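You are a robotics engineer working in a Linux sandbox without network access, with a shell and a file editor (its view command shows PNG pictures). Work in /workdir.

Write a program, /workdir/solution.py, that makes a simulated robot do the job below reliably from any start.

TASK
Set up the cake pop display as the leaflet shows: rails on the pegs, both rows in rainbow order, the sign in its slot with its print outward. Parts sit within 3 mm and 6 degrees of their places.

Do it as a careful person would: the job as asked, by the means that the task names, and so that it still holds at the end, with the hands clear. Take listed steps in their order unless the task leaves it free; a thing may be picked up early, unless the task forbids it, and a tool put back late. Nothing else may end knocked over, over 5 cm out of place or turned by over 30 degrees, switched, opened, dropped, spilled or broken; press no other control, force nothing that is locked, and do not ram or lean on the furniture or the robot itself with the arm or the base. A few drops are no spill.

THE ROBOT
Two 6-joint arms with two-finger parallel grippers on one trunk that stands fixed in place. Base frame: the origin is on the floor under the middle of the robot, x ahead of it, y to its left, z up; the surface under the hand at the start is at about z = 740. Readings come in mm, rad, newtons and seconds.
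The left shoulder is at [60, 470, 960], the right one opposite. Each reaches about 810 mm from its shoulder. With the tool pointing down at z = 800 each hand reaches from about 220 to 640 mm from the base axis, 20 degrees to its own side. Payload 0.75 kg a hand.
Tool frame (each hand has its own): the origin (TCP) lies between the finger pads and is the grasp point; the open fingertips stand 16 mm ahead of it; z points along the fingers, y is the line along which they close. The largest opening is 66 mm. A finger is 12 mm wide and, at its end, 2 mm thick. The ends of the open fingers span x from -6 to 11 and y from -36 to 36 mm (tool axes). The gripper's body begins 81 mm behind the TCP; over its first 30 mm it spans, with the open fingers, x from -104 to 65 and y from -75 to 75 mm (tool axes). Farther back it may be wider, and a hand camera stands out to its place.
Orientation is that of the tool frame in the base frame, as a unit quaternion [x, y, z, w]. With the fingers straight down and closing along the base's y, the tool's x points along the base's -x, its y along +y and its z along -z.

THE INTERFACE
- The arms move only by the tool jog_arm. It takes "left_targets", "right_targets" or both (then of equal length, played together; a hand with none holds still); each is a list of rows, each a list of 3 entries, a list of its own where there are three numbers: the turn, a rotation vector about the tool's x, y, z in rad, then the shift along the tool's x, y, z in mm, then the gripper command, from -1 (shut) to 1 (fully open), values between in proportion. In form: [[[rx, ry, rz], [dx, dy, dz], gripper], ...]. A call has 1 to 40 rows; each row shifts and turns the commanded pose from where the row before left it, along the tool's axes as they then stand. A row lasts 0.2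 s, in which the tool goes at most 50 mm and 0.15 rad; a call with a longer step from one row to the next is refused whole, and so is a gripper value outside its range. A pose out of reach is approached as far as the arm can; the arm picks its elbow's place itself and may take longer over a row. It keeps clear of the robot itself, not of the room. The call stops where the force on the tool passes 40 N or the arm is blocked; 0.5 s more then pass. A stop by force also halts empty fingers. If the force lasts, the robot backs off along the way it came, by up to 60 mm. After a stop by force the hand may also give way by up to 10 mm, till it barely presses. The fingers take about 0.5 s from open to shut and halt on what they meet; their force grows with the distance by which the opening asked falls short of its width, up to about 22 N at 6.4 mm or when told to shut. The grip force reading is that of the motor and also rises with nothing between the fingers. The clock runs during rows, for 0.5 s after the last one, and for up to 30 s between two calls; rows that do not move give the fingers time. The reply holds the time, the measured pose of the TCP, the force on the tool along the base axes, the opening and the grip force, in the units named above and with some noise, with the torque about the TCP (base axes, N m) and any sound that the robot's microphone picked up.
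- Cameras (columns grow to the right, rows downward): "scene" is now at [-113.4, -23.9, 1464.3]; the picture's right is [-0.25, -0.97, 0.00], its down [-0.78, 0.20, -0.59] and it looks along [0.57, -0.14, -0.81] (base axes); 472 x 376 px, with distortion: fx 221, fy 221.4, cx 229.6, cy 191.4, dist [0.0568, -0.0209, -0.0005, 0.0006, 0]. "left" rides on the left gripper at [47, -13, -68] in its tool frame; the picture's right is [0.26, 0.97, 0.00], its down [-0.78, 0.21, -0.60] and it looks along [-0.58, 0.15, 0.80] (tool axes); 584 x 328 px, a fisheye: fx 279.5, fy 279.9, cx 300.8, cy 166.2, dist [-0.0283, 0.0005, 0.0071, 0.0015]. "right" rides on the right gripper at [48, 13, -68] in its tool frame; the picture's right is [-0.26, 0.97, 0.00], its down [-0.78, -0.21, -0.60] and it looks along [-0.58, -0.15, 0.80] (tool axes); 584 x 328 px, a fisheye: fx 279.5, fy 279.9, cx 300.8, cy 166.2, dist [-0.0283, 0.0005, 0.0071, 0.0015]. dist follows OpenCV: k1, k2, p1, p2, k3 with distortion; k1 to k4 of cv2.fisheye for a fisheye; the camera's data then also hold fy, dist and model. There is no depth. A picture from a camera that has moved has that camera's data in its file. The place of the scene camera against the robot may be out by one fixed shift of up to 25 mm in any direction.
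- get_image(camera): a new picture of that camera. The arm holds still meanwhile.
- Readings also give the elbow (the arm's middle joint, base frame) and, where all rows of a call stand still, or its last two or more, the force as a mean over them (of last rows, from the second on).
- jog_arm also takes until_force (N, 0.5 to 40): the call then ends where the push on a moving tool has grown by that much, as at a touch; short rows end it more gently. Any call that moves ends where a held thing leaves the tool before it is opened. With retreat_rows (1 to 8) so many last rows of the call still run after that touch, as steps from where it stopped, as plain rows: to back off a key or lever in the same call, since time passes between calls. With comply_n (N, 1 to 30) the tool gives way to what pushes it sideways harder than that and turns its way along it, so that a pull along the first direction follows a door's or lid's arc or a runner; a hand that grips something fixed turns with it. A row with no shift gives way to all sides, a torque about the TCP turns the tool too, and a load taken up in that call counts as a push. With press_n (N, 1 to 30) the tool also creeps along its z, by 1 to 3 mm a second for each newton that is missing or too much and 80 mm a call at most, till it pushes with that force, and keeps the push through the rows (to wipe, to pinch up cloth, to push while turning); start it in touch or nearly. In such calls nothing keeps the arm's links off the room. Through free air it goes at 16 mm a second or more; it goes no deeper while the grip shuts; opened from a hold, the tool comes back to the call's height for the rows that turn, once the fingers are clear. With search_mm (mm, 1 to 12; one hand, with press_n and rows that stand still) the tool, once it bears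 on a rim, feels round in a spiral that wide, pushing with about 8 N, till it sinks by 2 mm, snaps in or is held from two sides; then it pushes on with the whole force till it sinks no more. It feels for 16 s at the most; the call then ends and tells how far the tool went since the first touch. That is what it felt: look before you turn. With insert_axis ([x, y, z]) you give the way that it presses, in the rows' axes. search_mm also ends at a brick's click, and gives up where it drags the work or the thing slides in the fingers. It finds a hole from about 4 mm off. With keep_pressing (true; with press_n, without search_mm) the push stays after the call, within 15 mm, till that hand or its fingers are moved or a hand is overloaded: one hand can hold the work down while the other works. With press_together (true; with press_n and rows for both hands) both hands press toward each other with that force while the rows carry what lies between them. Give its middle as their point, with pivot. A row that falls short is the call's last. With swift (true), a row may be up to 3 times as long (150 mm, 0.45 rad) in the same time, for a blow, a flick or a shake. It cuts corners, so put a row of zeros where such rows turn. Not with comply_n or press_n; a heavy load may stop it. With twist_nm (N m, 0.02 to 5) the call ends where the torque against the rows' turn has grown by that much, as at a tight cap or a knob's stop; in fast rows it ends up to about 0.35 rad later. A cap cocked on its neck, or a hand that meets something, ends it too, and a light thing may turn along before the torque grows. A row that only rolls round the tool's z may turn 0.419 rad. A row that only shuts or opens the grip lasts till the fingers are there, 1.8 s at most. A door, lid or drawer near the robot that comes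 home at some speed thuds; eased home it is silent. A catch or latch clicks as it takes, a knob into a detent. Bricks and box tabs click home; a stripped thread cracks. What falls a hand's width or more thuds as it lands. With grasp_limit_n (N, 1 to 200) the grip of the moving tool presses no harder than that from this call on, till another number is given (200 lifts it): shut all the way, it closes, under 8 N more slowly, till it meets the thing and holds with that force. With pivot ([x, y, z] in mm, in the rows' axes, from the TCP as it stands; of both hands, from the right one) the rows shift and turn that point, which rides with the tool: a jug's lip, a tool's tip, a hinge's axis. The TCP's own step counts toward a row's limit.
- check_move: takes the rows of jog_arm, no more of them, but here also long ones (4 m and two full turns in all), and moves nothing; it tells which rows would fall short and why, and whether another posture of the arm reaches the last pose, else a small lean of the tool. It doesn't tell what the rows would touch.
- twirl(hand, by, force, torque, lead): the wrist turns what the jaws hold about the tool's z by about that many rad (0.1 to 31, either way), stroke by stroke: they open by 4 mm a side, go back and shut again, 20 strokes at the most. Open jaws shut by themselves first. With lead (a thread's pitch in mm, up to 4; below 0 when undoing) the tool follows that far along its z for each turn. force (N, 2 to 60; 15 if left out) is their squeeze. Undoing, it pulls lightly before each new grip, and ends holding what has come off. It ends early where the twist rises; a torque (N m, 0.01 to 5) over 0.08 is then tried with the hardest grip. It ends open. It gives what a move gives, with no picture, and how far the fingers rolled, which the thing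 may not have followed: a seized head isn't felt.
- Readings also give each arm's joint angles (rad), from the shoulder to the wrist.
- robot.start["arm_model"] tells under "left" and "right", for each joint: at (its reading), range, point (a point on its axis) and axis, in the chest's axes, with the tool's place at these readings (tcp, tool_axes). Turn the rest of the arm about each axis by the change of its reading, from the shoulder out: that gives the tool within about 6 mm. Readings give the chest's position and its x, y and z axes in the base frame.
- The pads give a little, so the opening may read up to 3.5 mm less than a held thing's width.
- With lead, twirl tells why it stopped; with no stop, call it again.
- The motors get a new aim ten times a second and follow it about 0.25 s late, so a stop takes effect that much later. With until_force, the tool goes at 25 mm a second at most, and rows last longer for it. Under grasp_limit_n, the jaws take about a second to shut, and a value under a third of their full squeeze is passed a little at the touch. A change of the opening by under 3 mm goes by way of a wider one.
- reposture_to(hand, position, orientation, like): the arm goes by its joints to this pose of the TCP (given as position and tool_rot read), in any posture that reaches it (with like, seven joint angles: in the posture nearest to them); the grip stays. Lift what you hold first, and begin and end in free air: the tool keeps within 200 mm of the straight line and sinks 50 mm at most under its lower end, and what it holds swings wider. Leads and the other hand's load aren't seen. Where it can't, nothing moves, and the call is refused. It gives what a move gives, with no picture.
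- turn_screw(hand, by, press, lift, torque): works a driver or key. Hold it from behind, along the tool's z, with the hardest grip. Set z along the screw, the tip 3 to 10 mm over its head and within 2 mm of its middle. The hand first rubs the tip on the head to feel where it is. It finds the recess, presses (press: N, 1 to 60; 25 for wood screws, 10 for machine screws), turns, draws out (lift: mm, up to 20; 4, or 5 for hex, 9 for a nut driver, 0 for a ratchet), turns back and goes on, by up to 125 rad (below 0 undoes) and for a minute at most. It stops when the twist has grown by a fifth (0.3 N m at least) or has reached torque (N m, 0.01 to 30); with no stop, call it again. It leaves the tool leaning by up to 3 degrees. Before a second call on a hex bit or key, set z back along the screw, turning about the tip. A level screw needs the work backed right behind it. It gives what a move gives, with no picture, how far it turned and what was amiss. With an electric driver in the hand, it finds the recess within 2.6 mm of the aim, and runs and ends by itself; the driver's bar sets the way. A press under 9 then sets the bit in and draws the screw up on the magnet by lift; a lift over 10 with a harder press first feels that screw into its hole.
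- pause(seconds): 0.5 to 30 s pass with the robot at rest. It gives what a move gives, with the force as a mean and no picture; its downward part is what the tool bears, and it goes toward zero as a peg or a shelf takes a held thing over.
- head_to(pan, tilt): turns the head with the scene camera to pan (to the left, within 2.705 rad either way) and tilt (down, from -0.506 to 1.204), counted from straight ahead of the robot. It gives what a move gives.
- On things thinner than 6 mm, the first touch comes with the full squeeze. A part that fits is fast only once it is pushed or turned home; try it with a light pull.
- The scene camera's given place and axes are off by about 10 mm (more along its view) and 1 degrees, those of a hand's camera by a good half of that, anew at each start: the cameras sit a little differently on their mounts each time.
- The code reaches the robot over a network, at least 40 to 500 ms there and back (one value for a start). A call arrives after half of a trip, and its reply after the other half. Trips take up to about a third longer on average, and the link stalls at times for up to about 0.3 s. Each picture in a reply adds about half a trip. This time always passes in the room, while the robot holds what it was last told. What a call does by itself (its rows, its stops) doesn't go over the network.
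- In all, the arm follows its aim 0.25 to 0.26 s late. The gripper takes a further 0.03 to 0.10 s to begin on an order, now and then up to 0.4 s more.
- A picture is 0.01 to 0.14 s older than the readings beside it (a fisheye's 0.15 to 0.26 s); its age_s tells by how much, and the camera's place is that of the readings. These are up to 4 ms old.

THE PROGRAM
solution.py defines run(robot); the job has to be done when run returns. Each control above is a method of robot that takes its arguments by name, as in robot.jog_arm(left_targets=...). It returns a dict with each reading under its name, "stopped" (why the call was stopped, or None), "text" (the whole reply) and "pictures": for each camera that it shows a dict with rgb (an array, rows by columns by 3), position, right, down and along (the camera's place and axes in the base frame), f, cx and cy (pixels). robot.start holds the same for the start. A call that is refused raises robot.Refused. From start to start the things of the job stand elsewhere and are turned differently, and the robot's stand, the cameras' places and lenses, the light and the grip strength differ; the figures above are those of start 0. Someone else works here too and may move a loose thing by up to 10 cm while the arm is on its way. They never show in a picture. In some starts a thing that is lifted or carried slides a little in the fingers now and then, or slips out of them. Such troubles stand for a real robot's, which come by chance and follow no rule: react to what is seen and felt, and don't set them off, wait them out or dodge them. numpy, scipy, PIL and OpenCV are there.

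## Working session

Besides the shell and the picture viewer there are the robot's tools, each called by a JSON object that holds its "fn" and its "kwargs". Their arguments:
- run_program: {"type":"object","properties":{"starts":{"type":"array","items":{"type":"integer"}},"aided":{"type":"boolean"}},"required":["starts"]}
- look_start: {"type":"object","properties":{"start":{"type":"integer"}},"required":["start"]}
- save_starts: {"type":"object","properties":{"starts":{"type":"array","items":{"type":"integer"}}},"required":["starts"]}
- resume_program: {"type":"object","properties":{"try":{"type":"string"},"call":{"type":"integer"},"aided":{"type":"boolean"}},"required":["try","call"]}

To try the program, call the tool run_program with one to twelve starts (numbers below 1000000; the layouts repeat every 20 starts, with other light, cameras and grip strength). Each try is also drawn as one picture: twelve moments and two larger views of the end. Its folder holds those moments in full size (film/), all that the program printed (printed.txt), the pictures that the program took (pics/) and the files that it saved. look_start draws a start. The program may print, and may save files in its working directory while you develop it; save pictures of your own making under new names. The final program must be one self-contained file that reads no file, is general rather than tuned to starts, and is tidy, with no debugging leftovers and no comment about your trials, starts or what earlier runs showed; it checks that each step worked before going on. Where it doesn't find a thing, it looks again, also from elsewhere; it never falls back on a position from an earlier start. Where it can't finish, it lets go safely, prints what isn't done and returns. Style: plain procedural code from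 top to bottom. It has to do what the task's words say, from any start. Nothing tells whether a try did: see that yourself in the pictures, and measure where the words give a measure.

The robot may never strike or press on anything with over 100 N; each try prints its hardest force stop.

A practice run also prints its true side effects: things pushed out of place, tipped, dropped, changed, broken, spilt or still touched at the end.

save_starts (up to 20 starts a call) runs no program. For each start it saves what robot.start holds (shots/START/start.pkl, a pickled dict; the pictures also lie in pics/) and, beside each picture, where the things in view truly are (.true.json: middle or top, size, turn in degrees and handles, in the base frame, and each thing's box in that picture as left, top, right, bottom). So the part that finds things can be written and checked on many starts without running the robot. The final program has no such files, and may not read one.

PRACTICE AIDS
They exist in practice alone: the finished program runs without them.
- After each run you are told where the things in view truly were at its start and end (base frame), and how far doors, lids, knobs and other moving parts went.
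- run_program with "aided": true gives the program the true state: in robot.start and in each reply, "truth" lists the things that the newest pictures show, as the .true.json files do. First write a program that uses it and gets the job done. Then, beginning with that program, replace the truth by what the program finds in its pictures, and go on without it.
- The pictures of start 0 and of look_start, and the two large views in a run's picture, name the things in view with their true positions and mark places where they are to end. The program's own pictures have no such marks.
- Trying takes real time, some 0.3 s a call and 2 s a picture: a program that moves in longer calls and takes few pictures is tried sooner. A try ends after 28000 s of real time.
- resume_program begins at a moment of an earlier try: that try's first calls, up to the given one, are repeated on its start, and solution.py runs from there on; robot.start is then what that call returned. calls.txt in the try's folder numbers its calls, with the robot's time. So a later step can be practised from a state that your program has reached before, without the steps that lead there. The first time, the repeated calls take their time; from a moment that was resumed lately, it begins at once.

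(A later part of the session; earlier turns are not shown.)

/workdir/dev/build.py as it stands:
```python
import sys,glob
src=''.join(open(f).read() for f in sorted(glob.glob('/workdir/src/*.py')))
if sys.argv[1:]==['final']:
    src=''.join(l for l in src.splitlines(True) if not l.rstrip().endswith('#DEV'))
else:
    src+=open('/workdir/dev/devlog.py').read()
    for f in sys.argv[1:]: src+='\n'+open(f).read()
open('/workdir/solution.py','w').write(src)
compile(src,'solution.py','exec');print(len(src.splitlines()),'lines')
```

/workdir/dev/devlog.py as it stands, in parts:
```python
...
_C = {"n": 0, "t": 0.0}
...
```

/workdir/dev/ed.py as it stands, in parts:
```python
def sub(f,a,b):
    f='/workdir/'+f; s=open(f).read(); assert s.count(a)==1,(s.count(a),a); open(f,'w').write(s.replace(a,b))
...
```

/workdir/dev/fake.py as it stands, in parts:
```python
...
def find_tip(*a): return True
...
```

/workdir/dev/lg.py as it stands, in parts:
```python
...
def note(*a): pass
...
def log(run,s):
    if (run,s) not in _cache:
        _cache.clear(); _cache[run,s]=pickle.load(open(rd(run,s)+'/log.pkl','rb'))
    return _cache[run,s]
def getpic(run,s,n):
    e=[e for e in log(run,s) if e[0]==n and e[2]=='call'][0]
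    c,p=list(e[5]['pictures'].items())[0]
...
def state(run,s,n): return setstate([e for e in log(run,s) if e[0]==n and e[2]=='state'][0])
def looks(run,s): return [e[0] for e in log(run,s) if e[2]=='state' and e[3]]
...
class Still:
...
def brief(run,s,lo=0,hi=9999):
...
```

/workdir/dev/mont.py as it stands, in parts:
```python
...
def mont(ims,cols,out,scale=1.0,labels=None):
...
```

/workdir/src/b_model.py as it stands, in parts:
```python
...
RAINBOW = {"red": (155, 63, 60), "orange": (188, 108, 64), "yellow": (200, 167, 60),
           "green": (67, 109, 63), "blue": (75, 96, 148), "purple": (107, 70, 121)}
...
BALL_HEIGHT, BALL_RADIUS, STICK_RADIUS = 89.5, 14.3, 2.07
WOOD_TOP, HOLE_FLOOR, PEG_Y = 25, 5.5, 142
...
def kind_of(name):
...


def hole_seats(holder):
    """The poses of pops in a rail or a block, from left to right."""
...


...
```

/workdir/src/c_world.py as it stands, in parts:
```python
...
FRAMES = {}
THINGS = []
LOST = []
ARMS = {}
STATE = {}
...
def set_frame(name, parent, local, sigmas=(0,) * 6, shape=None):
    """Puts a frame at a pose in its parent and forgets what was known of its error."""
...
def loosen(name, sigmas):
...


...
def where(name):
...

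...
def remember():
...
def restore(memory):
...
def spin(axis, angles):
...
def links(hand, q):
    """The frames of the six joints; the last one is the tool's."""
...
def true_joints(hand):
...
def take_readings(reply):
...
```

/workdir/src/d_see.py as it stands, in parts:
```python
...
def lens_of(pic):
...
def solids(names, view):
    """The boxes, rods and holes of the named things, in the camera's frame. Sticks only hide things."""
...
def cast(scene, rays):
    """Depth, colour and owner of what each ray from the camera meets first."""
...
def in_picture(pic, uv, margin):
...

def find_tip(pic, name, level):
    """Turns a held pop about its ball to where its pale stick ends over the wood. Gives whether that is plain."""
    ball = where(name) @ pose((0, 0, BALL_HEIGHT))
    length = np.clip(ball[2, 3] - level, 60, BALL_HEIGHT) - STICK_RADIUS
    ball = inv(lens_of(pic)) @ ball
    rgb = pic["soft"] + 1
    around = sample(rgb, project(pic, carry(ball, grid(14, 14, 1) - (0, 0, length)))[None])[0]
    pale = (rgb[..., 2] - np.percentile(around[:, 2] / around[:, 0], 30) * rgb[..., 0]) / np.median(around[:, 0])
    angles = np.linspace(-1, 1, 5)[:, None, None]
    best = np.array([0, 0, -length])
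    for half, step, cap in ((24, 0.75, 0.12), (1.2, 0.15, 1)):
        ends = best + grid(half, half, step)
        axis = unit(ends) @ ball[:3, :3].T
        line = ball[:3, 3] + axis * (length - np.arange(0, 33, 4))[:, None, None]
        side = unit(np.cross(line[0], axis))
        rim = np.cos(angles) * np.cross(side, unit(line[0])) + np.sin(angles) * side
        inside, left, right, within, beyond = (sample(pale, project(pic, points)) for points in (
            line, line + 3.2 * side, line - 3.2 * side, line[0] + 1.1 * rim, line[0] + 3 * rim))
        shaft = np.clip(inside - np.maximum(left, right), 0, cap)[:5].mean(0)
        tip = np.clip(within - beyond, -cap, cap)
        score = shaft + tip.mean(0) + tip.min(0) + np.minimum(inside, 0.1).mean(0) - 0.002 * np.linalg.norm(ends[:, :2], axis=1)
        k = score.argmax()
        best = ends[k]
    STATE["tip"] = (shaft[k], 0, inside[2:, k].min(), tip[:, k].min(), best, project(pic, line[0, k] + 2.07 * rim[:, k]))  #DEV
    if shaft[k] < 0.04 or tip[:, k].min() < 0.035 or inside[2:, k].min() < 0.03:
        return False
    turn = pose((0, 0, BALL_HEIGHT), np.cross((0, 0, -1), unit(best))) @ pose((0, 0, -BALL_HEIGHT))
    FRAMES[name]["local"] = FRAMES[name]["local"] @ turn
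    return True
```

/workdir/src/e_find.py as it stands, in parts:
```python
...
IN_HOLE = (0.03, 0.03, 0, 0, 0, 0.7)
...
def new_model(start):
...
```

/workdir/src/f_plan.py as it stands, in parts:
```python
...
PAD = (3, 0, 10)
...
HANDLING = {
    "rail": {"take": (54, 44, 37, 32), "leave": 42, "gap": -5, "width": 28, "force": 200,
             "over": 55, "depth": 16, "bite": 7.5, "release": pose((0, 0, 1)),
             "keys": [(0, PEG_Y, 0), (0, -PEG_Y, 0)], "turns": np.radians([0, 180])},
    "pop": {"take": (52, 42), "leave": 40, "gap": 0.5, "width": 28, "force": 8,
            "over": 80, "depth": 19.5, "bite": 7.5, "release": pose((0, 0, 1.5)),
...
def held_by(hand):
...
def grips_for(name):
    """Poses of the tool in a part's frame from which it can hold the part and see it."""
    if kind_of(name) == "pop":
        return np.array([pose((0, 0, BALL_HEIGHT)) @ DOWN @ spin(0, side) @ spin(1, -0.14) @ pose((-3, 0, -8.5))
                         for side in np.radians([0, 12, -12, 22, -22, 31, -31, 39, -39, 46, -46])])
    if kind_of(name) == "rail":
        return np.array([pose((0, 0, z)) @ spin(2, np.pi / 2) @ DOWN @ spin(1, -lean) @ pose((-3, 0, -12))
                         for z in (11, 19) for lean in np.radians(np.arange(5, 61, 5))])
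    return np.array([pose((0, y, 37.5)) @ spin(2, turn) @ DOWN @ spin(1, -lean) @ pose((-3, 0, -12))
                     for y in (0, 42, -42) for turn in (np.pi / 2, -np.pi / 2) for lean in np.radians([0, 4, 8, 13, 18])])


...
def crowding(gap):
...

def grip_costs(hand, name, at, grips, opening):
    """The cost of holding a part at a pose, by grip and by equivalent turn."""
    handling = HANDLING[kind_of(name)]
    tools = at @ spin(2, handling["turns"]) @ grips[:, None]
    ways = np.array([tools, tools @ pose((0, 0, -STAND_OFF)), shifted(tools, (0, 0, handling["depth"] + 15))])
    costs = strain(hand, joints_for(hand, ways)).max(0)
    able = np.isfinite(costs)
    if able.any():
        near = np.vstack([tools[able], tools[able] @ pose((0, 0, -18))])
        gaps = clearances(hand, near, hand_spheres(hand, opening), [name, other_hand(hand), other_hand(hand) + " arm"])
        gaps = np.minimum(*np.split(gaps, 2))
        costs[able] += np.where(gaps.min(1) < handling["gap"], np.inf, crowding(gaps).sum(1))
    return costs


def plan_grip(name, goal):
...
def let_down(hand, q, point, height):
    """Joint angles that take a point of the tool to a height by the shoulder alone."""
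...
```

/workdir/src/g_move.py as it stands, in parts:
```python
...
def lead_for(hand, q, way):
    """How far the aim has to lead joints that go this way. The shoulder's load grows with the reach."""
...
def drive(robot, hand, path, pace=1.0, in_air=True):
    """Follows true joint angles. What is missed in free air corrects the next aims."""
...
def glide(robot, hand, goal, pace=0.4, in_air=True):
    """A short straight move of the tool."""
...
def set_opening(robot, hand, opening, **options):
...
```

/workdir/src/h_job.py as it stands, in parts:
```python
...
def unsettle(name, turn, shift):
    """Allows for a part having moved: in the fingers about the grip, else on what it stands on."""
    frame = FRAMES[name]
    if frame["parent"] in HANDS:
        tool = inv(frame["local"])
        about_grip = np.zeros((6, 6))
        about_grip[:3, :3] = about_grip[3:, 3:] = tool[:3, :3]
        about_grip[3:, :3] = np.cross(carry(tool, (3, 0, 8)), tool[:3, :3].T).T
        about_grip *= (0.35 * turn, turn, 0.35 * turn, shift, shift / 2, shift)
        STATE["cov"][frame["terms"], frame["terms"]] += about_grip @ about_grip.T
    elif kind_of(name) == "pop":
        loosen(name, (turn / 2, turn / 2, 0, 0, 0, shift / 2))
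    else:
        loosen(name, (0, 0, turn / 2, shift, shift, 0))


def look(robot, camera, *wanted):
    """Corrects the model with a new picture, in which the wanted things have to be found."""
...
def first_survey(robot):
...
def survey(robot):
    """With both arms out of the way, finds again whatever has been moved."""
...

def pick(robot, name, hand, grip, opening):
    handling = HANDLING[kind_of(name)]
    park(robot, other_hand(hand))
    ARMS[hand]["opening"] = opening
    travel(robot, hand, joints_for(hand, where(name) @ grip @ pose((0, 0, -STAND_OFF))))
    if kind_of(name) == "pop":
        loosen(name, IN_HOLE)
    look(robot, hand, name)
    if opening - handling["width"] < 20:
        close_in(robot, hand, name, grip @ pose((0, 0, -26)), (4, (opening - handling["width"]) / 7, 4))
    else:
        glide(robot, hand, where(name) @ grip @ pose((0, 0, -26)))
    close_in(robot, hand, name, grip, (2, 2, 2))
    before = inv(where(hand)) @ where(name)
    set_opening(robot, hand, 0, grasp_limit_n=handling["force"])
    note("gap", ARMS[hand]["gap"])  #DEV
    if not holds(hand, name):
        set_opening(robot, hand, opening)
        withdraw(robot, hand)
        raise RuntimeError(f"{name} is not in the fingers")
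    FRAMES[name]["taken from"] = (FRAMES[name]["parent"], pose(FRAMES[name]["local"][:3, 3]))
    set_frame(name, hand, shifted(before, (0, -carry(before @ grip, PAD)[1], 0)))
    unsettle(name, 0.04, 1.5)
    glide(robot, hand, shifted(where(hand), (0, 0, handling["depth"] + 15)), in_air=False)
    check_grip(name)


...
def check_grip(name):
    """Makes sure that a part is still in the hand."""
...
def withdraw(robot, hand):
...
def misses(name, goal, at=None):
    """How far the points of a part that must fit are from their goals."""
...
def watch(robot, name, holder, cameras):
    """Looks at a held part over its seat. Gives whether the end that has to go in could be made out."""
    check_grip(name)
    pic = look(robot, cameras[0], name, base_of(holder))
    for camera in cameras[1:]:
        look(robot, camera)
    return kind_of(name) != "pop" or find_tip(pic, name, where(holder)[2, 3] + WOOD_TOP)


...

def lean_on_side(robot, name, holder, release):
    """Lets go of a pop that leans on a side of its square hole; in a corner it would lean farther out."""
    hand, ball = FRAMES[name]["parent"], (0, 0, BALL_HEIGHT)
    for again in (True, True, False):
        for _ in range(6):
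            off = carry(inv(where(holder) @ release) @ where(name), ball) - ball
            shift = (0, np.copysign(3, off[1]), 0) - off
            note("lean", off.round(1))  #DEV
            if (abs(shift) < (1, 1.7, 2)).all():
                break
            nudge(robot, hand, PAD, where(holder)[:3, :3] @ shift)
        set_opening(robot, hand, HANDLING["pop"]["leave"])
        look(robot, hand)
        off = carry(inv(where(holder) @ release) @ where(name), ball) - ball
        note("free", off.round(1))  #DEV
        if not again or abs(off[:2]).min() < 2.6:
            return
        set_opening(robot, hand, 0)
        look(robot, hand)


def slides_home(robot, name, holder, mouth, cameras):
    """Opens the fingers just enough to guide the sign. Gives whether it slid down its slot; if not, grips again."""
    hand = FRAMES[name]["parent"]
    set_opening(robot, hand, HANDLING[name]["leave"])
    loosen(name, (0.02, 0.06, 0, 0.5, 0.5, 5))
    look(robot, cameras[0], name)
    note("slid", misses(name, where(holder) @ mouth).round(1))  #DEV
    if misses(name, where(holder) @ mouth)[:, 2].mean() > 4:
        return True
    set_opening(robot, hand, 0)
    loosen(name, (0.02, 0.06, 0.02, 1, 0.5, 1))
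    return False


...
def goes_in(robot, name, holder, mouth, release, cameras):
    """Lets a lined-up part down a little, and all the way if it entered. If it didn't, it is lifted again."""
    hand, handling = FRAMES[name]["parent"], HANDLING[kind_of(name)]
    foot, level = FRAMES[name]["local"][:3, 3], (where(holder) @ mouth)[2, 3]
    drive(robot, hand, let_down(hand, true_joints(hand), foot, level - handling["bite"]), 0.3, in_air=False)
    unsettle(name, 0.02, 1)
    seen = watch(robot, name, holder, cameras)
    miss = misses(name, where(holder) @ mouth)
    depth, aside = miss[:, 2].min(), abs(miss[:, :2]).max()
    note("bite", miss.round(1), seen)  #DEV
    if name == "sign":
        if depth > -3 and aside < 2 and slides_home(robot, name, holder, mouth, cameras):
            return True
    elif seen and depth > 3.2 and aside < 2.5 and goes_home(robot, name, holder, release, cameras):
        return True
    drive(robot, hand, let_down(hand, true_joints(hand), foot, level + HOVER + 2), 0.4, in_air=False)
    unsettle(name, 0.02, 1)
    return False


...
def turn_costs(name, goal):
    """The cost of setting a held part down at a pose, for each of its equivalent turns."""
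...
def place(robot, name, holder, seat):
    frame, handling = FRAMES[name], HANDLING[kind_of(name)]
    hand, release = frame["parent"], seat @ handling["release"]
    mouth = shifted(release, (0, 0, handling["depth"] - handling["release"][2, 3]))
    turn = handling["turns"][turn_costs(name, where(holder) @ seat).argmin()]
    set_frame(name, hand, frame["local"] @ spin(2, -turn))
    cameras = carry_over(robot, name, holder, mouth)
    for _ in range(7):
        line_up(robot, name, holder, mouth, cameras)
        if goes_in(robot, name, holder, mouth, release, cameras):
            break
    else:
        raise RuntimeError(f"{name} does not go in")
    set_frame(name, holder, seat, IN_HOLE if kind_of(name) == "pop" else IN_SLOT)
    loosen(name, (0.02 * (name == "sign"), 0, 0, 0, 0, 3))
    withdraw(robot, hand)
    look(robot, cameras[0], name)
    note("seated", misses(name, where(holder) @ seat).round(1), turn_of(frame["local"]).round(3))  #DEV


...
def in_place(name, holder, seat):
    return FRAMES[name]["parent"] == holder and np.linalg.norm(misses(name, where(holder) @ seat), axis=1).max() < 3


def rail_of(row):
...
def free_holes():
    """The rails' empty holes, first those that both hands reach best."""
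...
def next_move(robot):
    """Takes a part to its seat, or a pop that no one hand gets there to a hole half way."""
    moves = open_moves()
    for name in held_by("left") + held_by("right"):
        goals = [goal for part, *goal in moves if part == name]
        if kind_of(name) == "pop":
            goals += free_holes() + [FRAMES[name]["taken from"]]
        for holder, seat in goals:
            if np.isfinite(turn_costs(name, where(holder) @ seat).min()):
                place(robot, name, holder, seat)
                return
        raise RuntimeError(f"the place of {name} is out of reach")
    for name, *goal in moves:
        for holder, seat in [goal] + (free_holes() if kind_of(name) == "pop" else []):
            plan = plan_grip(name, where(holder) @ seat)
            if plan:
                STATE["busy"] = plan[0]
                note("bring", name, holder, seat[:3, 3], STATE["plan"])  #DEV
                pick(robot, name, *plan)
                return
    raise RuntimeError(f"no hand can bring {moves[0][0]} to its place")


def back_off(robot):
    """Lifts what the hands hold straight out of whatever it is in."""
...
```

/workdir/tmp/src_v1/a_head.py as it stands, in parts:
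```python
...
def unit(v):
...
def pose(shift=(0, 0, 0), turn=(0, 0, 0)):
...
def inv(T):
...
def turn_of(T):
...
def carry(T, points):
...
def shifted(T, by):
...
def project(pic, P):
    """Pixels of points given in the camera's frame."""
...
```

```bash
cd /workdir/dev; cat > a.py <<'E'
exec(open('lg.py').read())
brief(12,42,545,620)
for e in log(12,42):
    if e[2]=='drive' and 556<e[0]<616: print(e[0],'want',(1000*(e[5]-e[4])).round(0),'got',(1000*(e[6]-e[4])).round(0),'aim-q',(1000*(e[7]-e[6])).round(0), (e[11][1]*1000).round())
ims=[]
for n in (564,578,581,595):
    p=getpic(12,42,n);ims.append(np.ascontiguousarray(cv2.resize(p['rgb'][::-1,::-1][:,130:460],None,fx=2,fy=2,interpolation=cv2.INTER_CUBIC)))
mont(ims,2,'../tmp/m.png',1)
E
python a.py
```

```text
42  90 #545seated(0.1,0.1,-2.6)
#545 t588 sign->stand 0 right g0/34: 70 G(0.2,0.2,-0.1) 56 G(0.5,0.1,-0.3) gap4.9 73/76 80/71 L(2.0,5.4,12.5|-0.3,0.0,1.3|27) L(-0.1,-0.1,5.1|0.1,0.0,0.0|1) 86/70 L(0.1,-0.2,5.2|0.1,0.0,-0.1|2) 83/76 #565bite(2.0,-0.2,2.5,2.7,-0.2,1.9) 82/75 L(3.5,-0.6,2.5|-0.0,0.0,0.3|11) L(-0.3,-0.8,8.5|-0.4,-0.0,0.3|10) L(0.3,0.5,2.5|-0.3,-0.0,0.5|13) L(-1.2,-1.6,3.6|-0.3,-0.0,0.1|3) L(-0.6,-0.3,2.1|-0.2,-0.0,0.2|4) L(-0.2,0.4,2.3|-0.2,-0.0,0.4|7) L(0.1,0.6,4.2|-0.2,-0.0,0.4|8) 87/76 L(-0.9,1.4,3.7|-0.1,0.0,0.4|8) L(-0.6,0.4,5.0|-0.2,-0.0,0.2|5) 84/75 L(0.4,-0.1,5.6|-0.2,-0.0,-0.2|5) 86/75 #582bite(-0.3,-1.0,-3.0,0.1,-1.0,-2.3) 82/75 L(-0.1,-0.7,7.7|-0.1,-0.0,-0.4|7) L(0.4,-0.1,5.8|-0.1,0.0,-0.4|8) 84/77 L(0.9,-0.3,6.1|-0.0,0.0,-0.5|9) L(1.0,-0.1,5.5|-0.1,0.0,-0.4|8) L(0.7,0.3,4.4|-0.1,-0.0,-0.3|6) L(0.5,-0.0,6.3|-0.2,-0.0,-0.3|5) 85/76 L(0.4,0.1,6.1|-0.1,-0.0,-0.3|7) 87/74 #596bite(-0.7,-1.0,-3.2,-0.5,-1.0,-1.9) 82/72 L(-0.3,-0.6,7.5|-0.1,0.0,-0.5|20) L(0.3,0.2,4.9|-0.1,0.0,-0.5|19) 87/75 L(-1.5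,0.3,4.9|-0.1,0.0,-0.5|68) L(0.5,1.0,5.1|0.0,0.0,-0.1|2) L(-0.5,0.1,5.0|1) 85/76 L(-1.0,0.4,4.7|-0.1,-0.0,0.2|15) L(-0.6,0.4,4.9|-0.1,-0.0,0.2|14) 80/74 L(-0.8,0.3,4.9|-0.2,-0.0,0.2|18) 81/76 #612bite(-2.0,-0.8,-2.4,-1.5,-0.8,-2.3) [#614 missing left {'sign': (0.23)}] 81 [#614 slid [[-1.9 -0.5 12.1]
 [-2.7 -0.5 13.6]]] 80 #616seated(-0.1,-0.2,0.5,-0.1,-0.2,1.0) [#619 survey [] {'stand': (0.83), 'block 1': (0.94), 'block 2': (0.79), 'rest': (0.91)}]
557 want [  0.  88. -52.  -3.  17.   5.] got [ -1.  89. -50.  -8.  21.  10.] aim-q [ 1. -0. -7.  1. -1. -1.] 14.0
560 want [ -0.   8.   9.   7. -31.  -4.] got [  0.   9.   7.   7. -29.  -7.] aim-q [-0. -1.  7.  3. -6. -1.] 13.0
563 want [ 0. 16.  0.  0.  0.  0.] got [-1. 17. -4. -0.  1. -1.] aim-q [ 1. -0.  4.  0. -2.  1.] 13.0
566 want [  0. -17.   0.   0.   0.   0.] got [ 1. -9.  1.  0.  2.  0.] aim-q [ -1. -34.  -1.  -0.  -3.   0.] 13.0
569 want [-5. -0. -8.  0.  0.  0.] got [ -4.   0. -21.  -2.   9.   3.] aim-q [ -4. -13.   8.   2. -10.  -3.] 13.0
570 want [-0.  4.  4. -0.  0.  0.] got [-0.  7.  6. -0.  1. -2.] aim-q [ 0. -3.  2.  0. -2.  2.] 13.0
571 want [ 0. -3. -3.  0.  0.  0.] got [  0.  -1.  -1.   0. -10.   0.] aim-q [  0. -27.  -6.  -0.   9.   0.] 13.0
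572 want [-0. -7.  9.  0.  0.  0.] got [ 0. -3. 11. -2. -5.  0.] aim-q [ -0. -30.   2.   2.   4.   0.] 13.0
573 want [ 0. -6.  3.  0.  0.  0.] got [ 0. -0.  0. -2.  3.  0.] aim-q [ -0. -32.   7.   2.  -4.   0.] 14.0
574 want [ 1. -4. -1. -0.  0.  0.] got [ 0. -4.  2.  0. -1.  0.] aim-q [  4. -26.  -3.  -0.  -0.   0.] 14.0
577 want [ 3. -1. -2.  0.  0.  0.] got [ 1. -3.  2.  2. -4.  2.] aim-q [  5. -11.  -4.  -2.   3.  -2.] 14.0
580 want [ 0. 17.  0.  0.  0.  0.] got [-0.  9. -4. -0.  4.  0.] aim-q [ 0.  9.  4.  0. -5.  0.] 14.0
583 want [ 0. -9.  0.  0.  0.  0.] got [  1. -10.   1.   0.  -1.   0.] aim-q [ -1. -26.  -1.  -0.  -0.   0.] 14.0
586 want [-1.  3.  2.  0.  0.  0.] got [-0. -1.  8. -0. -4.  0.] aim-q [-1.  5. -1.  0.  3.  0.] 14.0
589 want [-2.  3. -1.  0.  0.  0.] got [-0.  1. -1. -0.  2.  0.] aim-q [-5.  2. -1.  0. -3.  0.] 14.0
590 want [-1.  2. -3. -0.  0.  0.] got [-1.  3. -3. -0.  3.  0.] aim-q [-4. -0. -4.  0. -4.  0.] 14.0
591 want [-1.  1. -3. -0.  0.  0.] got [ 0. -0. -6. -0.  4.  2.] aim-q [ -1. -12.  -2.   0.  -5.  -2.] 14.0
594 want [ 0. 18.  0.  0.  0.  0.] got [ 0.  5.  3.  0. -7.  0.] aim-q [-0. 13. -3. -0.  6.  0.] 14.0
597 want [ 0. -8.  0.  0.  0.  0.] got [  0. -11.   5.   0.  -3.   0.] aim-q [ -0. -24.  -5.  -0.   2.   0.] 14.0
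600 want [-0.  3.  3.  0.  0.  0.] got [-0.  0.  8. -0. -4.  0.] aim-q [-0.  4. -1.  0.  3.  0.] 14.0
603 want [ -17.   56. -114.   50.  106.  -39.] got [-18.  48. -98.  51.  97. -40.] aim-q [ -3.   9. -20.   3.  11.  -3.] 14.0
604 want [ 0.  3. -5.  0.  0.  0.] got [ -0.   8. -16.  -0.   9.   0.] aim-q [  1.  -4.   6.   0. -10.   0.] 15.0
607 want [ 2. -1.  2.  0.  0.  0.] got [ 0.  0. -1.  0.  2.  1.] aim-q [  5. -14.   3.  -0.  -3.  -1.] 15.0
610 want [ 0. 16.  0. -0.  0.  0.] got [ -1.  11. -12.   0.   8.   0.] aim-q [ 1.  6. 12. -0. -9.  0.] 15.0
615 want [   4. -101.   53.   -0.    0.    0.] got [  4. -99.  52.   1.  -2.  -5.] aim-q [  3. -29.   6.  -1.   1.   5.] 15.0
```

View /workdir/tmp/m.png

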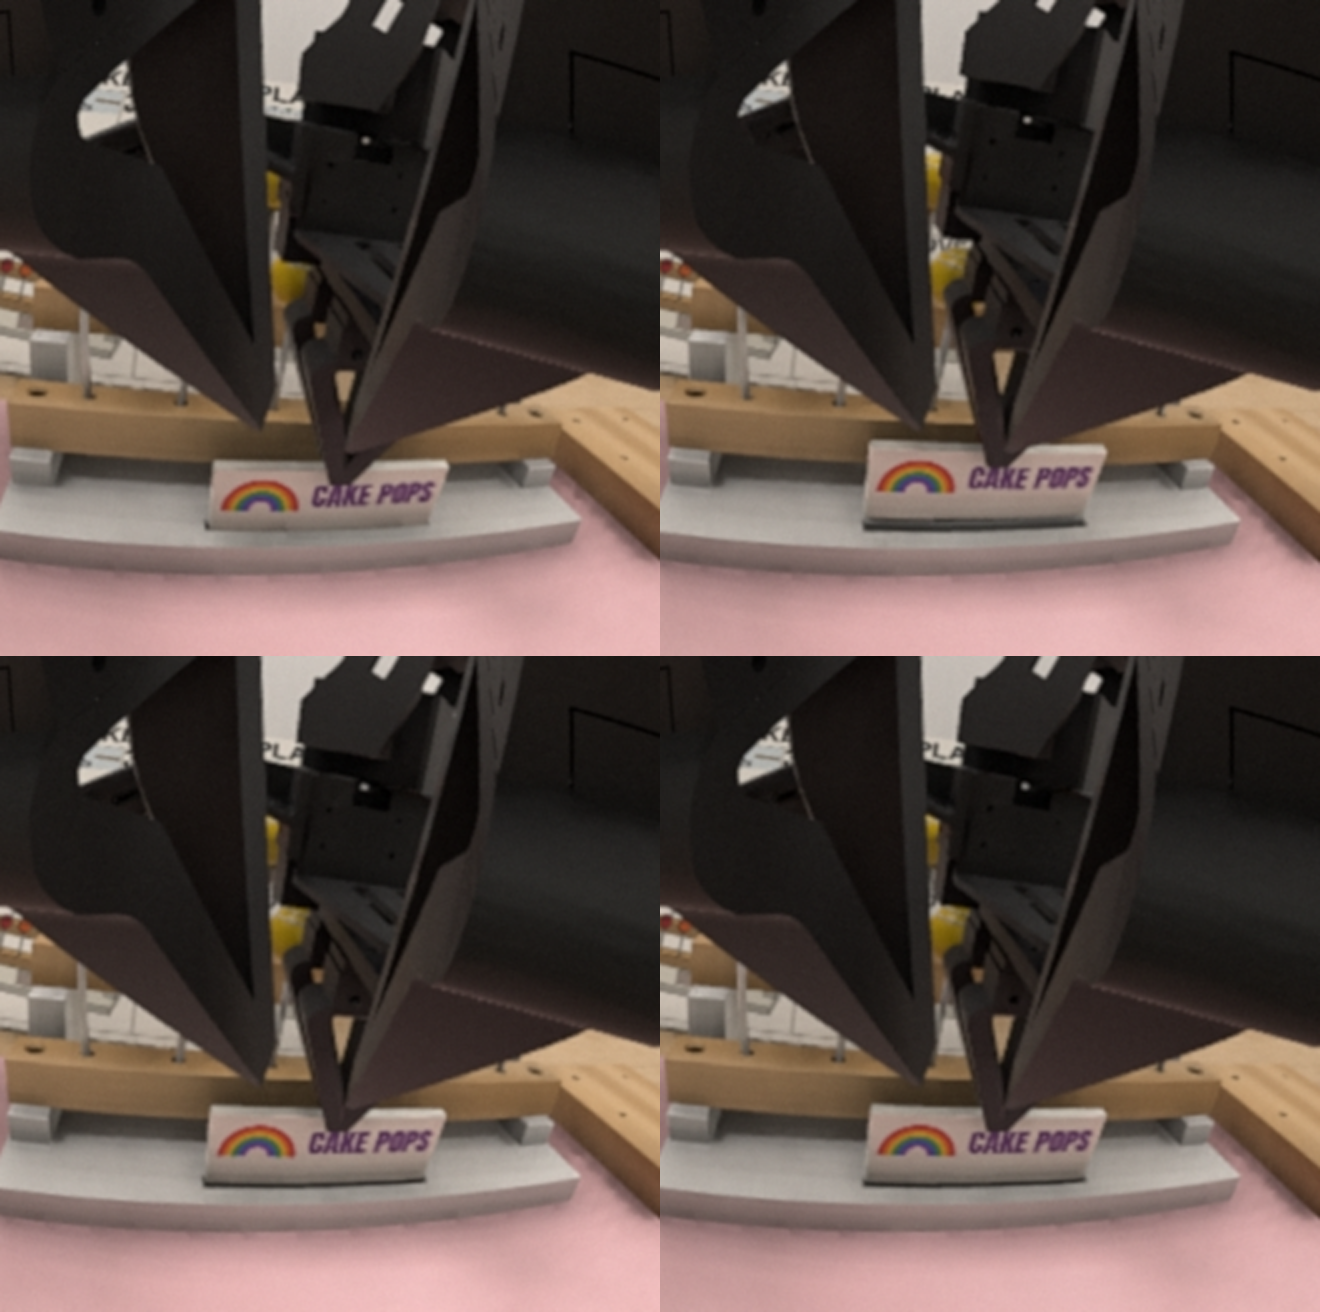

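```bash
cd /workdir/dev; cp -r ../src ../tmp/src012; cat > e.py <<'E'
from ed import *
H='src/h_job.py'
s=open('/workdir/'+H).read(); a=s.index('def lean_on_side'); b=s.index('def slides_home'); open('/workdir/'+H,'w').write(s[:a]+s[b:])
sub(H,'''    if kind_of(name) == "pop":
        lean_on_side(robot, name, holder, release)
    else:
        set_opening(robot, hand, HANDLING["rail"]["leave"])
''','''    set_opening(robot, hand, HANDLING[kind_of(name)]["leave"])
''')
sub(H,'''    drive(robot, hand, let_down(hand, true_joints(hand), foot, level - handling["bite"]), 0.3, in_air=False)
''','''    for bite in handling["bite"] + np.array([0, 3, 6]):
        drive(robot, hand, let_down(hand, true_joints(hand), foot, level - bite), 0.3, in_air=False)
        if where(name)[2, 3] < level - handling["bite"] + 2.8:
            break
''')
sub(H,'depth > -3 and aside < 2 and','depth > -3 and aside < 3.5 and')
sub(H,'''    loosen(name, (0.02 * (name == "sign"), 0, 0, 0, 0, 3))
''','''    loosen(name, (0.02 * (name == "sign"), 0, 0, 0, 0, 3 * (kind_of(name) != "pop")))
''')
sub(H,'''    return FRAMES[name]["parent"] == holder and np.linalg.norm(misses(name, where(holder) @ seat), axis=1).max() < 3
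''','''    miss = np.linalg.norm(misses(name, where(holder) @ seat), axis=1).max()
    return FRAMES[name]["parent"] == holder and miss < (9 if kind_of(name) == "pop" else 3)
''')
sub(H,'''    FRAMES[name]["taken from"] = (FRAMES[name]["parent"], pose(FRAMES[name]["local"][:3, 3]))
    set_frame(name, hand, shifted(before, (0, -carry(before @ grip, PAD)[1], 0)))
    unsettle(name, 0.04, 1.5)
    glide(robot, hand, shifted(where(hand), (0, 0, handling["depth"] + 15)), in_air=False)
    check_grip(name)
''','''    holder, seat = FRAMES[name]["taken from"] = FRAMES[name]["parent"], FRAMES[name]["local"]
    set_frame(name, hand, shifted(before, (0, -carry(before @ grip, PAD)[1], 0)))
    unsettle(name, 0.04, 1.5)
    clear = where(hand)[2, 3] + handling["depth"] + 15
    if kind_of(name) == "pop" and not comes_loose(robot, name, holder, seat):
        set_opening(robot, hand, opening)
        set_frame(name, holder, seat, IN_HOLE)
        withdraw(robot, hand)
        raise RuntimeError(f"{name} jams in its hole")
    glide(robot, hand, shifted(where(hand), (0, 0, clear - where(hand)[2, 3])), in_air=False)
    check_grip(name)
''')
sub(H,'def pick(robot','''def comes_loose(robot, name, holder, seat):
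    """Eases a held pop upright and half out of its hole. If a rail comes along, both are let down again."""
    hand, middle = FRAMES[name]["parent"], carry(where(holder) @ seat, (0, 0, 10))
    lean = np.cross(unit(carry(where(name), (0, 0, BALL_HEIGHT)) - middle), (0, 0, 1))
    upright = pose(middle, lean) @ pose(-middle) @ where(hand)
    for lift in (2, 11):
        glide(robot, hand, shifted(upright, (0, 0, lift)), in_air=False)
        note("ease", (where(hand)[:3, 3] - upright[:3, 3]).round(1), (1000 * turn_of(where(hand) @ inv(upright))).round(), (1000 * lean).round())  #DEV
    if kind_of(holder) != "rail":
        return True
    memory, height = remember(), FRAMES[holder]["local"][2, 3]
    loosen(holder, (0.03, 0.03, 0, 1, 1, 4))
    look(robot, hand)
    rise = FRAMES[holder]["local"][2, 3] - height
    note("rise", round(rise, 1))  #DEV
    restore(memory)
    if rise > 3.5:
        glide(robot, hand, upright, in_air=False)
    return rise <= 3.5


def pick(robot''')
sub(H,'goals += free_holes() + [FRAMES[name]["taken from"]]','holder, seat = FRAMES[name]["taken from"]\n            goals += free_holes() + [(holder, pose(seat[:3, 3]))]')
sub(H,'''    return kind_of(name) != "pop" or find_tip(pic, name, where(holder)[2, 3] + WOOD_TOP)
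''','''    level = where(holder)[2, 3] + WOOD_TOP
    return kind_of(name) != "pop" or find_tip(pic, name, level, 4.5) or find_tip(pic, name, level, 24)
''')
D='src/d_see.py'
sub(D,'def find_tip(pic, name, level):','def find_tip(pic, name, level, reach):')
sub(D,'((24, 0.75, 0.12), (1.2, 0.15, 1))','((reach, 0.75, 0.12), (1.2, 0.15, 1))')
sub(D,'''    angles = np.linspace(-1, 1, 5)[:, None, None]
''','''    angles = np.linspace(-1, 1, 5)[:, None, None]
    others = solids([other for other in THINGS if kind_of(other) == "pop" and other != name], lens_of(pic))
''')
sub(D,'''        score = shaft + tip.mean(0) + tip.min(0) + np.minimum(inside, 0.1).mean(0) - 0.002 * np.linalg.norm(ends[:, :2], axis=1)
        k = score.argmax()
''','''        shows = in_picture(pic, project(pic, line[0]), 3) & (cast(others, unit(line[0]))[2] < 0)
        score = shows + shaft + tip.mean(0) + tip.min(0) + np.minimum(inside, 0.1).mean(0)
        k = (score - 0.002 * np.linalg.norm(ends[:, :2], axis=1)).argmax()
''')
sub(D,'    if shaft[k] < 0.04 or','    if not shows[k] or shaft[k] < 0.04 or')
P='src/f_plan.py'
sub(P,'[0, 12, -12, 22','[12, -12, 22')
sub(P,'''        costs[able] += np.where(gaps.min(1) < handling["gap"], np.inf, crowding(gaps).sum(1))
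''','''        costs[able] += np.where(gaps.min(1) < handling["gap"], np.inf, crowding(gaps).sum(1))
        if kind_of(name) == "pop":
            costs[able] += blocked_view(hand, name, shifted(tools[able], (0, 0, 14)), carry(at, (0, 0, 18)))
''')
sub(P,'def grip_costs(','''def blocked_view(hand, name, tools, point):
    """For each tool pose, a cost for other pops standing between the hand's camera and a point."""
    eyes = (tools @ FRAMES[hand + " lens"]["local"])[:, None, :3, 3]
    balls = [carry(where(other), (0, 0, BALL_HEIGHT)) for other in THINGS if kind_of(other) == "pop" and other != name]
    return crowding(np.linalg.norm(np.cross(balls - point, unit(eyes - point)), axis=2).min(1) - BALL_RADIUS) / 2


def grip_costs(''')
E
python e.py; cat fake.py; cat > a.py <<'E'
exec(open('lg.py').read())
for run,s in ((12,40),(12,42),(12,59)):
  print(s)
  for e in log(run,s):
    if e[2]=='bite':
        c,w=state(run,s,max(n for n in looks(run,s) if n<=e[0]))
        if 'pop' not in w[0]: continue
        name=w[0];hand=c;tool=where(c);pt=carry(where(name),(0,0,7))
        g=14*(1-np.sqrt(blocked_view(c,name,tool[None],pt)*2/3))
        p=getpic(run,s,e[0]);uv=project(p,carry(inv(lens_of(p)),pt))
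        at=pose(where(name)[:3,3]-(0,0,12))@spin(2,turn_of(where(name))[2])
        C=turn_costs(name,at);k=C.argmin()
        bv=blocked_view;blocked_view=lambda *a:0
        C0=turn_costs(name,at);blocked_view=bv
        print(e[0],name,'gap',g.round(1),'uv',uv.round(),'new turn',(k*10+180)%360-180,'old',(C0.argmin()*10+180)%360-180,'cost %.1f -> %.1f (+%.1f view)'%(C0.min(),C0[k],C[k]-C0[k]))
E
python a.py
```

```text
# kinematic dry run: perfect arms, no pictures
exec(open("v.py").read())
exec(open('devlog.py').read())
_note=note
def note(*a):
    if a[0]=='bring': print(a[1].replace('pop ','')[:3]+a[1][-1],a[4][0][0]+'%d/%d/%.0f'%(a[4][1],a[4][3],a[4][4]),end=' | ')
def snapshot(*a): pass
class Fake:
    Refused=ValueError
    def __init__(s,st): s.start=st; s.t=0; s.gap={'left':66,'right':66}; s.T={}
    def jog_arm(s,left_targets=None,right_targets=None,**k):
        h='left' if left_targets else 'right'; rows=left_targets or right_targets
        for hh in HANDS: s.T.setdefault(hh,links(hh,ARMS[hh]['aim'])[5])
        for r,d,g in rows:
            assert np.linalg.norm(r)<=.15 and np.linalg.norm(d)<=50,(r,d)
            s.T[h]=s.T[h]@pose(d,r)
        s.t+=.2*len(rows)+.7
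        s.gap[h]=(g+1)*33 if g>-1 else (6 if not [1 for n in THINGS if kind_of(n)=='pop' and kind_of(FRAMES[n]['parent'])!='rail'] and open_moves()[0][0]=='sign' else 28)
        out={'stopped':None}
        for hh in HANDS:
            a=ARMS[hh];c=joints_for(hh,s.T[hh])
            a['friction']=FRICTION;q=np.clip(a['q'],c-lead_for(hh,c,np.ones(6)),c-lead_for(hh,c,-np.ones(6)));out[hh+'_position']=links(hh,q)[5][:3,3]
            j=np.zeros(7);j[JOINTS]=(q-a['zero'])*a['signs']
            out[hh+'_joint angles']=j;out[hh+'_finger_gap']=s.gap[hh]
        return out
    def head_to(s,**k): pass
    def get_image(s,camera): return {'pictures':{camera:SCENE}}
VIEWS=[]
def render(camera):
    p=R.start['pictures'][camera];v,u=np.mgrid[0:328:2,0:584:2];x=(u-p['cx'])/p['f'];y=(v-p['cy'])/p['f'];a=np.hypot(x,y)+1e-9
    rays=np.stack([x/a*np.sin(a),y/a*np.sin(a),np.cos(a)],-1).reshape(-1,3)
    return cast(solids(THINGS+screens_for(camera),where(camera+' lens')),rays)[1].reshape(164,292,3).astype(np.uint8)[::-1,::-1]*(a<1.04)[::-1,::-1,None]
def look(robot,camera,*w):
    key=(camera,tuple(held_by('left')+held_by('right')))
    if '-r' in sys.argv and key not in [k for k,_ in VIEWS]: VIEWS.append((key,render(camera)))
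    if FRAMES['sign']['parent'] in HANDS and ARMS[FRAMES['sign']['parent']]['opening']>5: FRAMES['sign']['local']=FRAMES['sign']['local']@pose((0,0,-8.5*(ARMS[FRAMES['sign']['parent']]['opening']==12)))
    robot.t+=.6; return dict.fromkeys(THINGS,1.)
def find_tip(*a): return True
_pt=plan_travel
def plan_travel(h,g):
    t=time.process_time();p=_pt(h,g)
    if '-v' in sys.argv or STATE['travel'][2]<0: print('T',STATE['travel'],end=' ')
    return p
def first_survey(robot):
    for h in HANDS: park(robot,h)
    THINGS[:]=['board',*LOOSE,'sign']
    set_frame('board',None,pose((421+DX,-30+DY,748),(0,0,-DY/450)))
    for n,p in zip(LOOSE,((68+SX,SY),(-58,0),(-126+RX,RY),(47,260),(47,-260),(-110,-272))): set_frame(n,'board',pose((*p,0)))
    set_frame('sign','rest',pose((0,0,6)))
    holes=[(b,s) for b in('block 1','block 2') for s in hole_seats(b)]
    for k,i in enumerate([3,6,2,7,5,10,4,9,1,8,0,11]):
        c=list(RAINBOW)[k//2];THINGS.append(f'pop {c} {k%2+1}');set_frame(THINGS[-1],*holes[(i+6)%12],shape=pop_shape(c))
    return True
def survey(robot):
    for h in HANDS: park(robot,h)
RX,RY=eval(os.environ.get('R','0,0'))
DX,DY,SX,SY=[float(a) for a in sys.argv[1:5]]
L=load(5,7);i=[k for k,e in enumerate(L) if e[0]==('pic','scene')][0];SCENE=pic_of(L[i])
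R=Fake(L[0][1]);_run(R);print('t',R.t,'cpu',time.process_time())
if VIEWS: mont([v for _,v in VIEWS],5,'../tmp/m.png')
40Traceback (most recent call last):
  File "/workdir/dev/a.py", line 7, in <module>
    if 'pop' not in w[0]: continue
                    ~^^^
IndexError: tuple index out of range
```

```bash
cd /workdir/dev; sed -i "s/if 'pop' not in w\[0\]: continue/if not w or 'pop' not in w[0]: continue/" a.py; python a.py
```

```text
40
87 pop yellow 2 gap [14.] uv [364.  37.] new turn 10 old 10 cost 0.2 -> 0.2 (+0.0 view)
109 pop green 1 gap [14.] uv [340.  35.] new turn 0 old 0 cost 0.3 -> 0.3 (+0.0 view)
146 pop blue 2 gap [14.] uv [337.  31.] new turn 0 old 0 cost 0.0 -> 0.0 (+0.0 view)
178 pop purple 1 gap [14.] uv [314.  32.] new turn 10 old 10 cost 0.0 -> 0.0 (+0.0 view)
206 pop orange 1 gap [14.] uv [218.  36.] new turn 0 old 0 cost 0.5 -> 0.5 (+0.0 view)
239 pop red 2 gap [14.] uv [244.  42.] new turn 0 old 0 cost 0.2 -> 0.2 (+0.0 view)
261 pop purple 2 gap [14.] uv [243.  41.] new turn -10 old -10 cost 0.0 -> 0.0 (+0.0 view)
289 pop purple 2 gap [14.] uv [361.  35.] new turn 0 old 0 cost 0.0 -> 0.0 (+0.0 view)
314 pop red 1 gap [14.] uv [380.  30.] new turn 10 old 10 cost 0.1 -> 0.1 (+0.0 view)
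351 pop orange 2 gap [14.] uv [348.  26.] new turn 20 old 20 cost 0.1 -> 0.1 (+0.0 view)
380 pop blue 1 gap [14.] uv [176.  39.] new turn 10 old 10 cost 0.9 -> 0.9 (+0.0 view)
416 pop green 2 gap [14.] uv [194.  33.] new turn 0 old 0 cost 0.1 -> 0.1 (+0.0 view)
438 pop yellow 1 gap [0.9] uv [219.  37.] new turn 10 old -10 cost 0.1 -> 0.5 (+0.4 view)
442 pop yellow 1 gap [0.5] uv [216.  36.] new turn 10 old 0 cost 0.0 -> 0.2 (+0.4 view)
448 pop yellow 1 gap [0.3] uv [217.  36.] new turn 10 old 0 cost 0.0 -> 0.2 (+0.5 view)
458 pop yellow 1 gap [1.1] uv [217.  36.] new turn 10 old 0 cost 0.0 -> 0.2 (+0.4 view)
42
85 pop yellow 1 gap [14.] uv [365.  37.] new turn 0 old 0 cost 0.4 -> 0.4 (+0.0 view)
108 pop green 2 gap [14.] uv [364.  45.] new turn 0 old 0 cost 0.0 -> 0.0 (+0.0 view)
137 pop blue 1 gap [14.] uv [342.  44.] new turn 10 old 10 cost 0.0 -> 0.0 (+0.0 view)
176 pop purple 1 gap [14.] uv [318.  38.] new turn 10 old 10 cost 0.0 -> 0.0 (+0.0 view)
206 pop orange 1 gap [14.] uv [228.  45.] new turn -10 old -10 cost 0.2 -> 0.2 (+0.0 view)
240 pop red 2 gap [14.] uv [251.  42.] new turn -10 old -10 cost 0.2 -> 0.2 (+0.0 view)
263 pop purple 2 gap [14.] uv [375.  77.] new turn 0 old 0 cost 0.0 -> 0.0 (+0.0 view)
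289 pop purple 2 gap [14.] uv [240.  65.] new turn 0 old 0 cost 0.0 -> 0.0 (+0.0 view)
295 pop purple 2 gap [14.] uv [241.  68.] new turn 0 old 0 cost 0.0 -> 0.0 (+0.0 view)
331 pop red 1 gap [14.] uv [382.  42.] new turn 0 old 0 cost 0.3 -> 0.3 (+0.0 view)
358 pop orange 2 gap [14.] uv [364.  40.] new turn 10 old 10 cost 0.1 -> 0.1 (+0.0 view)
398 pop blue 2 gap [14.] uv [192.  43.] new turn 0 old 0 cost 0.2 -> 0.2 (+0.0 view)
431 pop green 1 gap [14.] uv [214.  44.] new turn 0 old 0 cost 0.1 -> 0.1 (+0.0 view)
449 pop green 1 gap [14.] uv [213.  44.] new turn 0 old 0 cost 0.0 -> 0.0 (+0.0 view)
480 pop yellow 2 gap [11.] uv [229.  35.] new turn 0 old 0 cost 0.0 -> 0.0 (+0.1 view)
494 pop yellow 2 gap [10.6] uv [230.  33.] new turn 0 old 0 cost 0.0 -> 0.0 (+0.1 view)
517 pop yellow 2 gap [14.] uv [230.  32.] new turn -20 old -20 cost 0.0 -> 0.0 (+0.1 view)
59
77 pop yellow 2 gap [14.] uv [368.  39.] new turn 0 old 0 cost 0.8 -> 0.8 (+0.0 view)
103 pop green 2 gap [14.] uv [371.  48.] new turn 10 old 10 cost 0.0 -> 0.0 (+0.0 view)
127 pop blue 2 gap [14.] uv [345.  39.] new turn 10 old 10 cost 0.0 -> 0.0 (+0.0 view)
167 pop purple 2 gap [14.] uv [322.  49.] new turn 20 old 20 cost 0.0 -> 0.0 (+0.0 view)
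204 pop orange 1 gap [14.] uv [388.  82.] new turn 0 old 0 cost 0.0 -> 0.0 (+0.0 view)
229 pop red 1 gap [14.] uv [260.  51.] new turn -20 old -20 cost 0.2 -> 0.2 (+0.0 view)
258 pop purple 1 gap [14.] uv [367.  76.] new turn 0 old 0 cost 0.3 -> 0.3 (+0.0 view)
283 pop purple 1 gap [14.] uv [234.  64.] new turn -10 old -10 cost 0.0 -> 0.0 (+0.0 view)
315 pop red 2 gap [14.] uv [389.  40.] new turn 0 old 0 cost 0.2 -> 0.2 (+0.0 view)
343 pop orange 2 gap [14.] uv [365.  37.] new turn 10 old 10 cost 0.1 -> 0.1 (+0.0 view)
369 pop blue 1 gap [14.] uv [197.  48.] new turn 0 old 0 cost 0.1 -> 0.1 (+0.0 view)
395 pop green 1 gap [14.] uv [222.  50.] new turn -10 old -10 cost 0.0 -> 0.0 (+0.0 view)
420 pop yellow 1 gap [8.8] uv [259.  43.] new turn 10 old 0 cost 0.4 -> 0.6 (+0.0 view)
```

```bash
cd /workdir/dev; cat > t_tip.py <<'E'
exec(open('lg.py').read())
def tipcase(run,s,n):
    c,w=state(run,s,n)
    if len(w)!=2 or 'pop' not in w[0]: return None
    hold=[e for e in log(run,s) if e[2]=='bring' and e[0]<=n][-1][4]
    if where(w[0])[2,3]-where(hold)[2,3]>60: return None
    p=getpic(run,s,n)
    try: p=look(Still(p),c,w[0],'stand')
    except RuntimeError as e: print(run,s,n,e); return None
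    return p,w[0],where(hold)[2,3]+25
def tile(p,name,level,label,size=44,sc=2.5):
    loc=FRAMES[name]['local'];wide=find_tip(p,name,level,24);tw=STATE['tip'];FRAMES[name]['local']=loc
    ok=find_tip(p,name,level,4.5) or find_tip(p,name,level,24);t=STATE['tip'];uv=t[5].mean(0)
    im=cv2.resize(cv2.getRectSubPix(p['rgb'],(size,size),tuple(map(float,uv))),None,fx=sc,fy=sc,interpolation=cv2.INTER_CUBIC)
    for u in t[5]: cv2.circle(im,tuple(np.round(((u-uv+size/2)*sc-.5)*16).astype(int).tolist()),10,(0,255,0) if ok else (255,0,0),-1,8,4)
    im=np.ascontiguousarray(im[::-1,::-1])
    cv2.putText(im,label,(1,10),0,.38,(0,0,160));cv2.putText(im,'%d %d %d d%.1f'%(100*t[0],100*t[3],100*t[2],np.hypot(*t[4][:2])),(1,im.shape[0]-4),0,.38,(0,0,160))
    return ok,t,im,wide!=ok or np.linalg.norm(tw[4]-t[4])>.5
ims=[];N=0
for run,s in eval(sys.argv[1]):
    for n in looks(run,s):
        case=tipcase(run,s,n)
        if case:
            N+=1;ok,t,im,dif=tile(*case,f'{s}/{n}',60,2.2)
            if dif or not ok or np.hypot(*t[4][:2])>3.5: ims.append(im)
print(N,len(ims));mont(ims,10,sys.argv[2],1)
E
python t_tip.py "[(12,40),(12,42),(12,47)]" ../tmp/a.png & python t_tip.py "[(12,45),(12,55),(11,29)]" ../tmp/b.png; wait; python -c "
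import cv2,numpy as np
a,b=[cv2.imread(f'../tmp/{x}.png') for x in 'ab'];cv2.imwrite('../tmp/m.png',np.vstack([a,b]))"
```

```text
216 7
236 21
```

View /workdir/tmp/m.png

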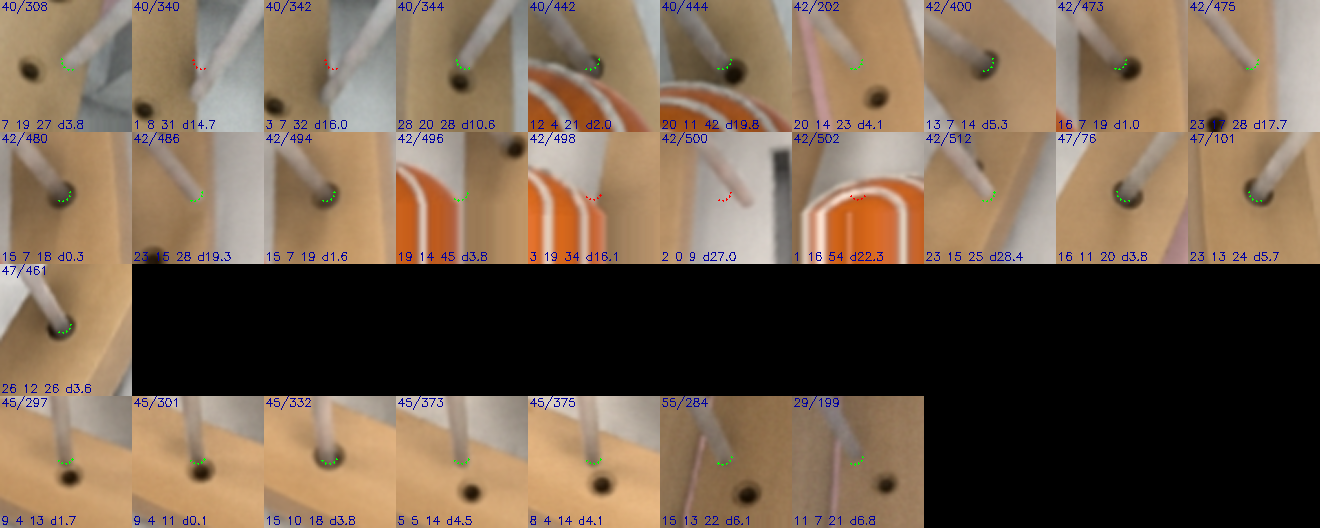

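```bash
cd /workdir/dev; cat > drop.py <<'E'
# practice only: opens the fingers for a moment in a chosen call of a carry
class _Dropper:
    def __init__(s, robot, choose):
        s._r = robot; s.start = robot.start; s.Refused = robot.Refused; s.choose = choose; s.cur = None; s.n = 0
        s.rng = np.random.default_rng(int(abs(sum(robot.start["left_position"])) * 10 + robot.start["pictures"]["scene"]["rgb"].sum()))
    def __getattr__(s, k): return getattr(s._r, k)
    def jog_arm(s, **kw):
        hand = "left" if "left_targets" in kw else "right"; key = hand + "_targets"; rows = kw[key]
        if not (held_by("left") + held_by("right")): s.cur = None
        if held_by(hand):
            name = held_by(hand)[0]
            if s.cur is None: s.n += 1; s.cur = [0, s.choose(s.n, name, s.rng)]
            before, s.cur[0] = s.cur[0], s.cur[0] + len(rows)
            if s.cur[1] is not None and before <= s.cur[1] < s.cur[0]:
                rows = rows[:min(s.cur[1] - before + 1, 36)]
                T = links(hand, ARMS[hand]["aim"])[5]
                for r, d, g in rows: T = T @ pose(d, r)
                w = (HANDLING[kind_of(name)]["width"] + 6) / 33 - 1
                rep = s._r.jog_arm(**{key: rows + [[[0, 0, 0], [0, 0, 0], w]] * 2})
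                take_readings(rep); print("drop", name, "row", s.cur[1], where(name)[:3, 3].round()); note("drop", name, where(name))
                q = ARMS[hand]["q"]; st = inv(T) @ links(hand, q + lead_for(hand, q, np.zeros(6)))[5]
                rep = s._r.jog_arm(**{key: [[turn_of(st).tolist(), st[:3, 3].tolist(), -1]] + [[[0, 0, 0], [0, 0, 0], -1]] * 4})
                return dict(rep, stopped="practice drop")
        return s._r.jog_arm(**kw)
E
cat > r4.py <<'E'
def dev_run(robot):
    mode = {}
    def choose(n, name, rng):
        if not mode: mode["m"] = rng.integers(4)
        if kind_of(name) == "rail": return int(rng.integers(5, 20)) if n == mode["m"] + 1 else None
        return int(rng.integers(12, 38))
    robot = _Dropper(robot, choose)
    new_model(robot.start); first_survey(robot)
    for k in range(6):
        try:
            while True:
                next_move(robot)
        except RuntimeError as e:
            try: back_off(robot)
            except RuntimeError: pass
            survey(robot)
            if any("rail" in n for n in LOST) or len(LOST) >= 4: return
_om = open_moves
def open_moves():
    if not LOST: return _om()
    rail = rail_of(("back", "front")[len(LOST) % 2]); gone = [n.split()[1] for n in LOST]
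    return [(n, rail, s) for c, s in zip(RAINBOW, hole_seats(rail)) for n in THINGS if c in n and c not in gone][::(-1) ** len(LOST)]
_C["limit"] = 170
E
python build.py drop.py r4.py
```

```text
1619 lines
```

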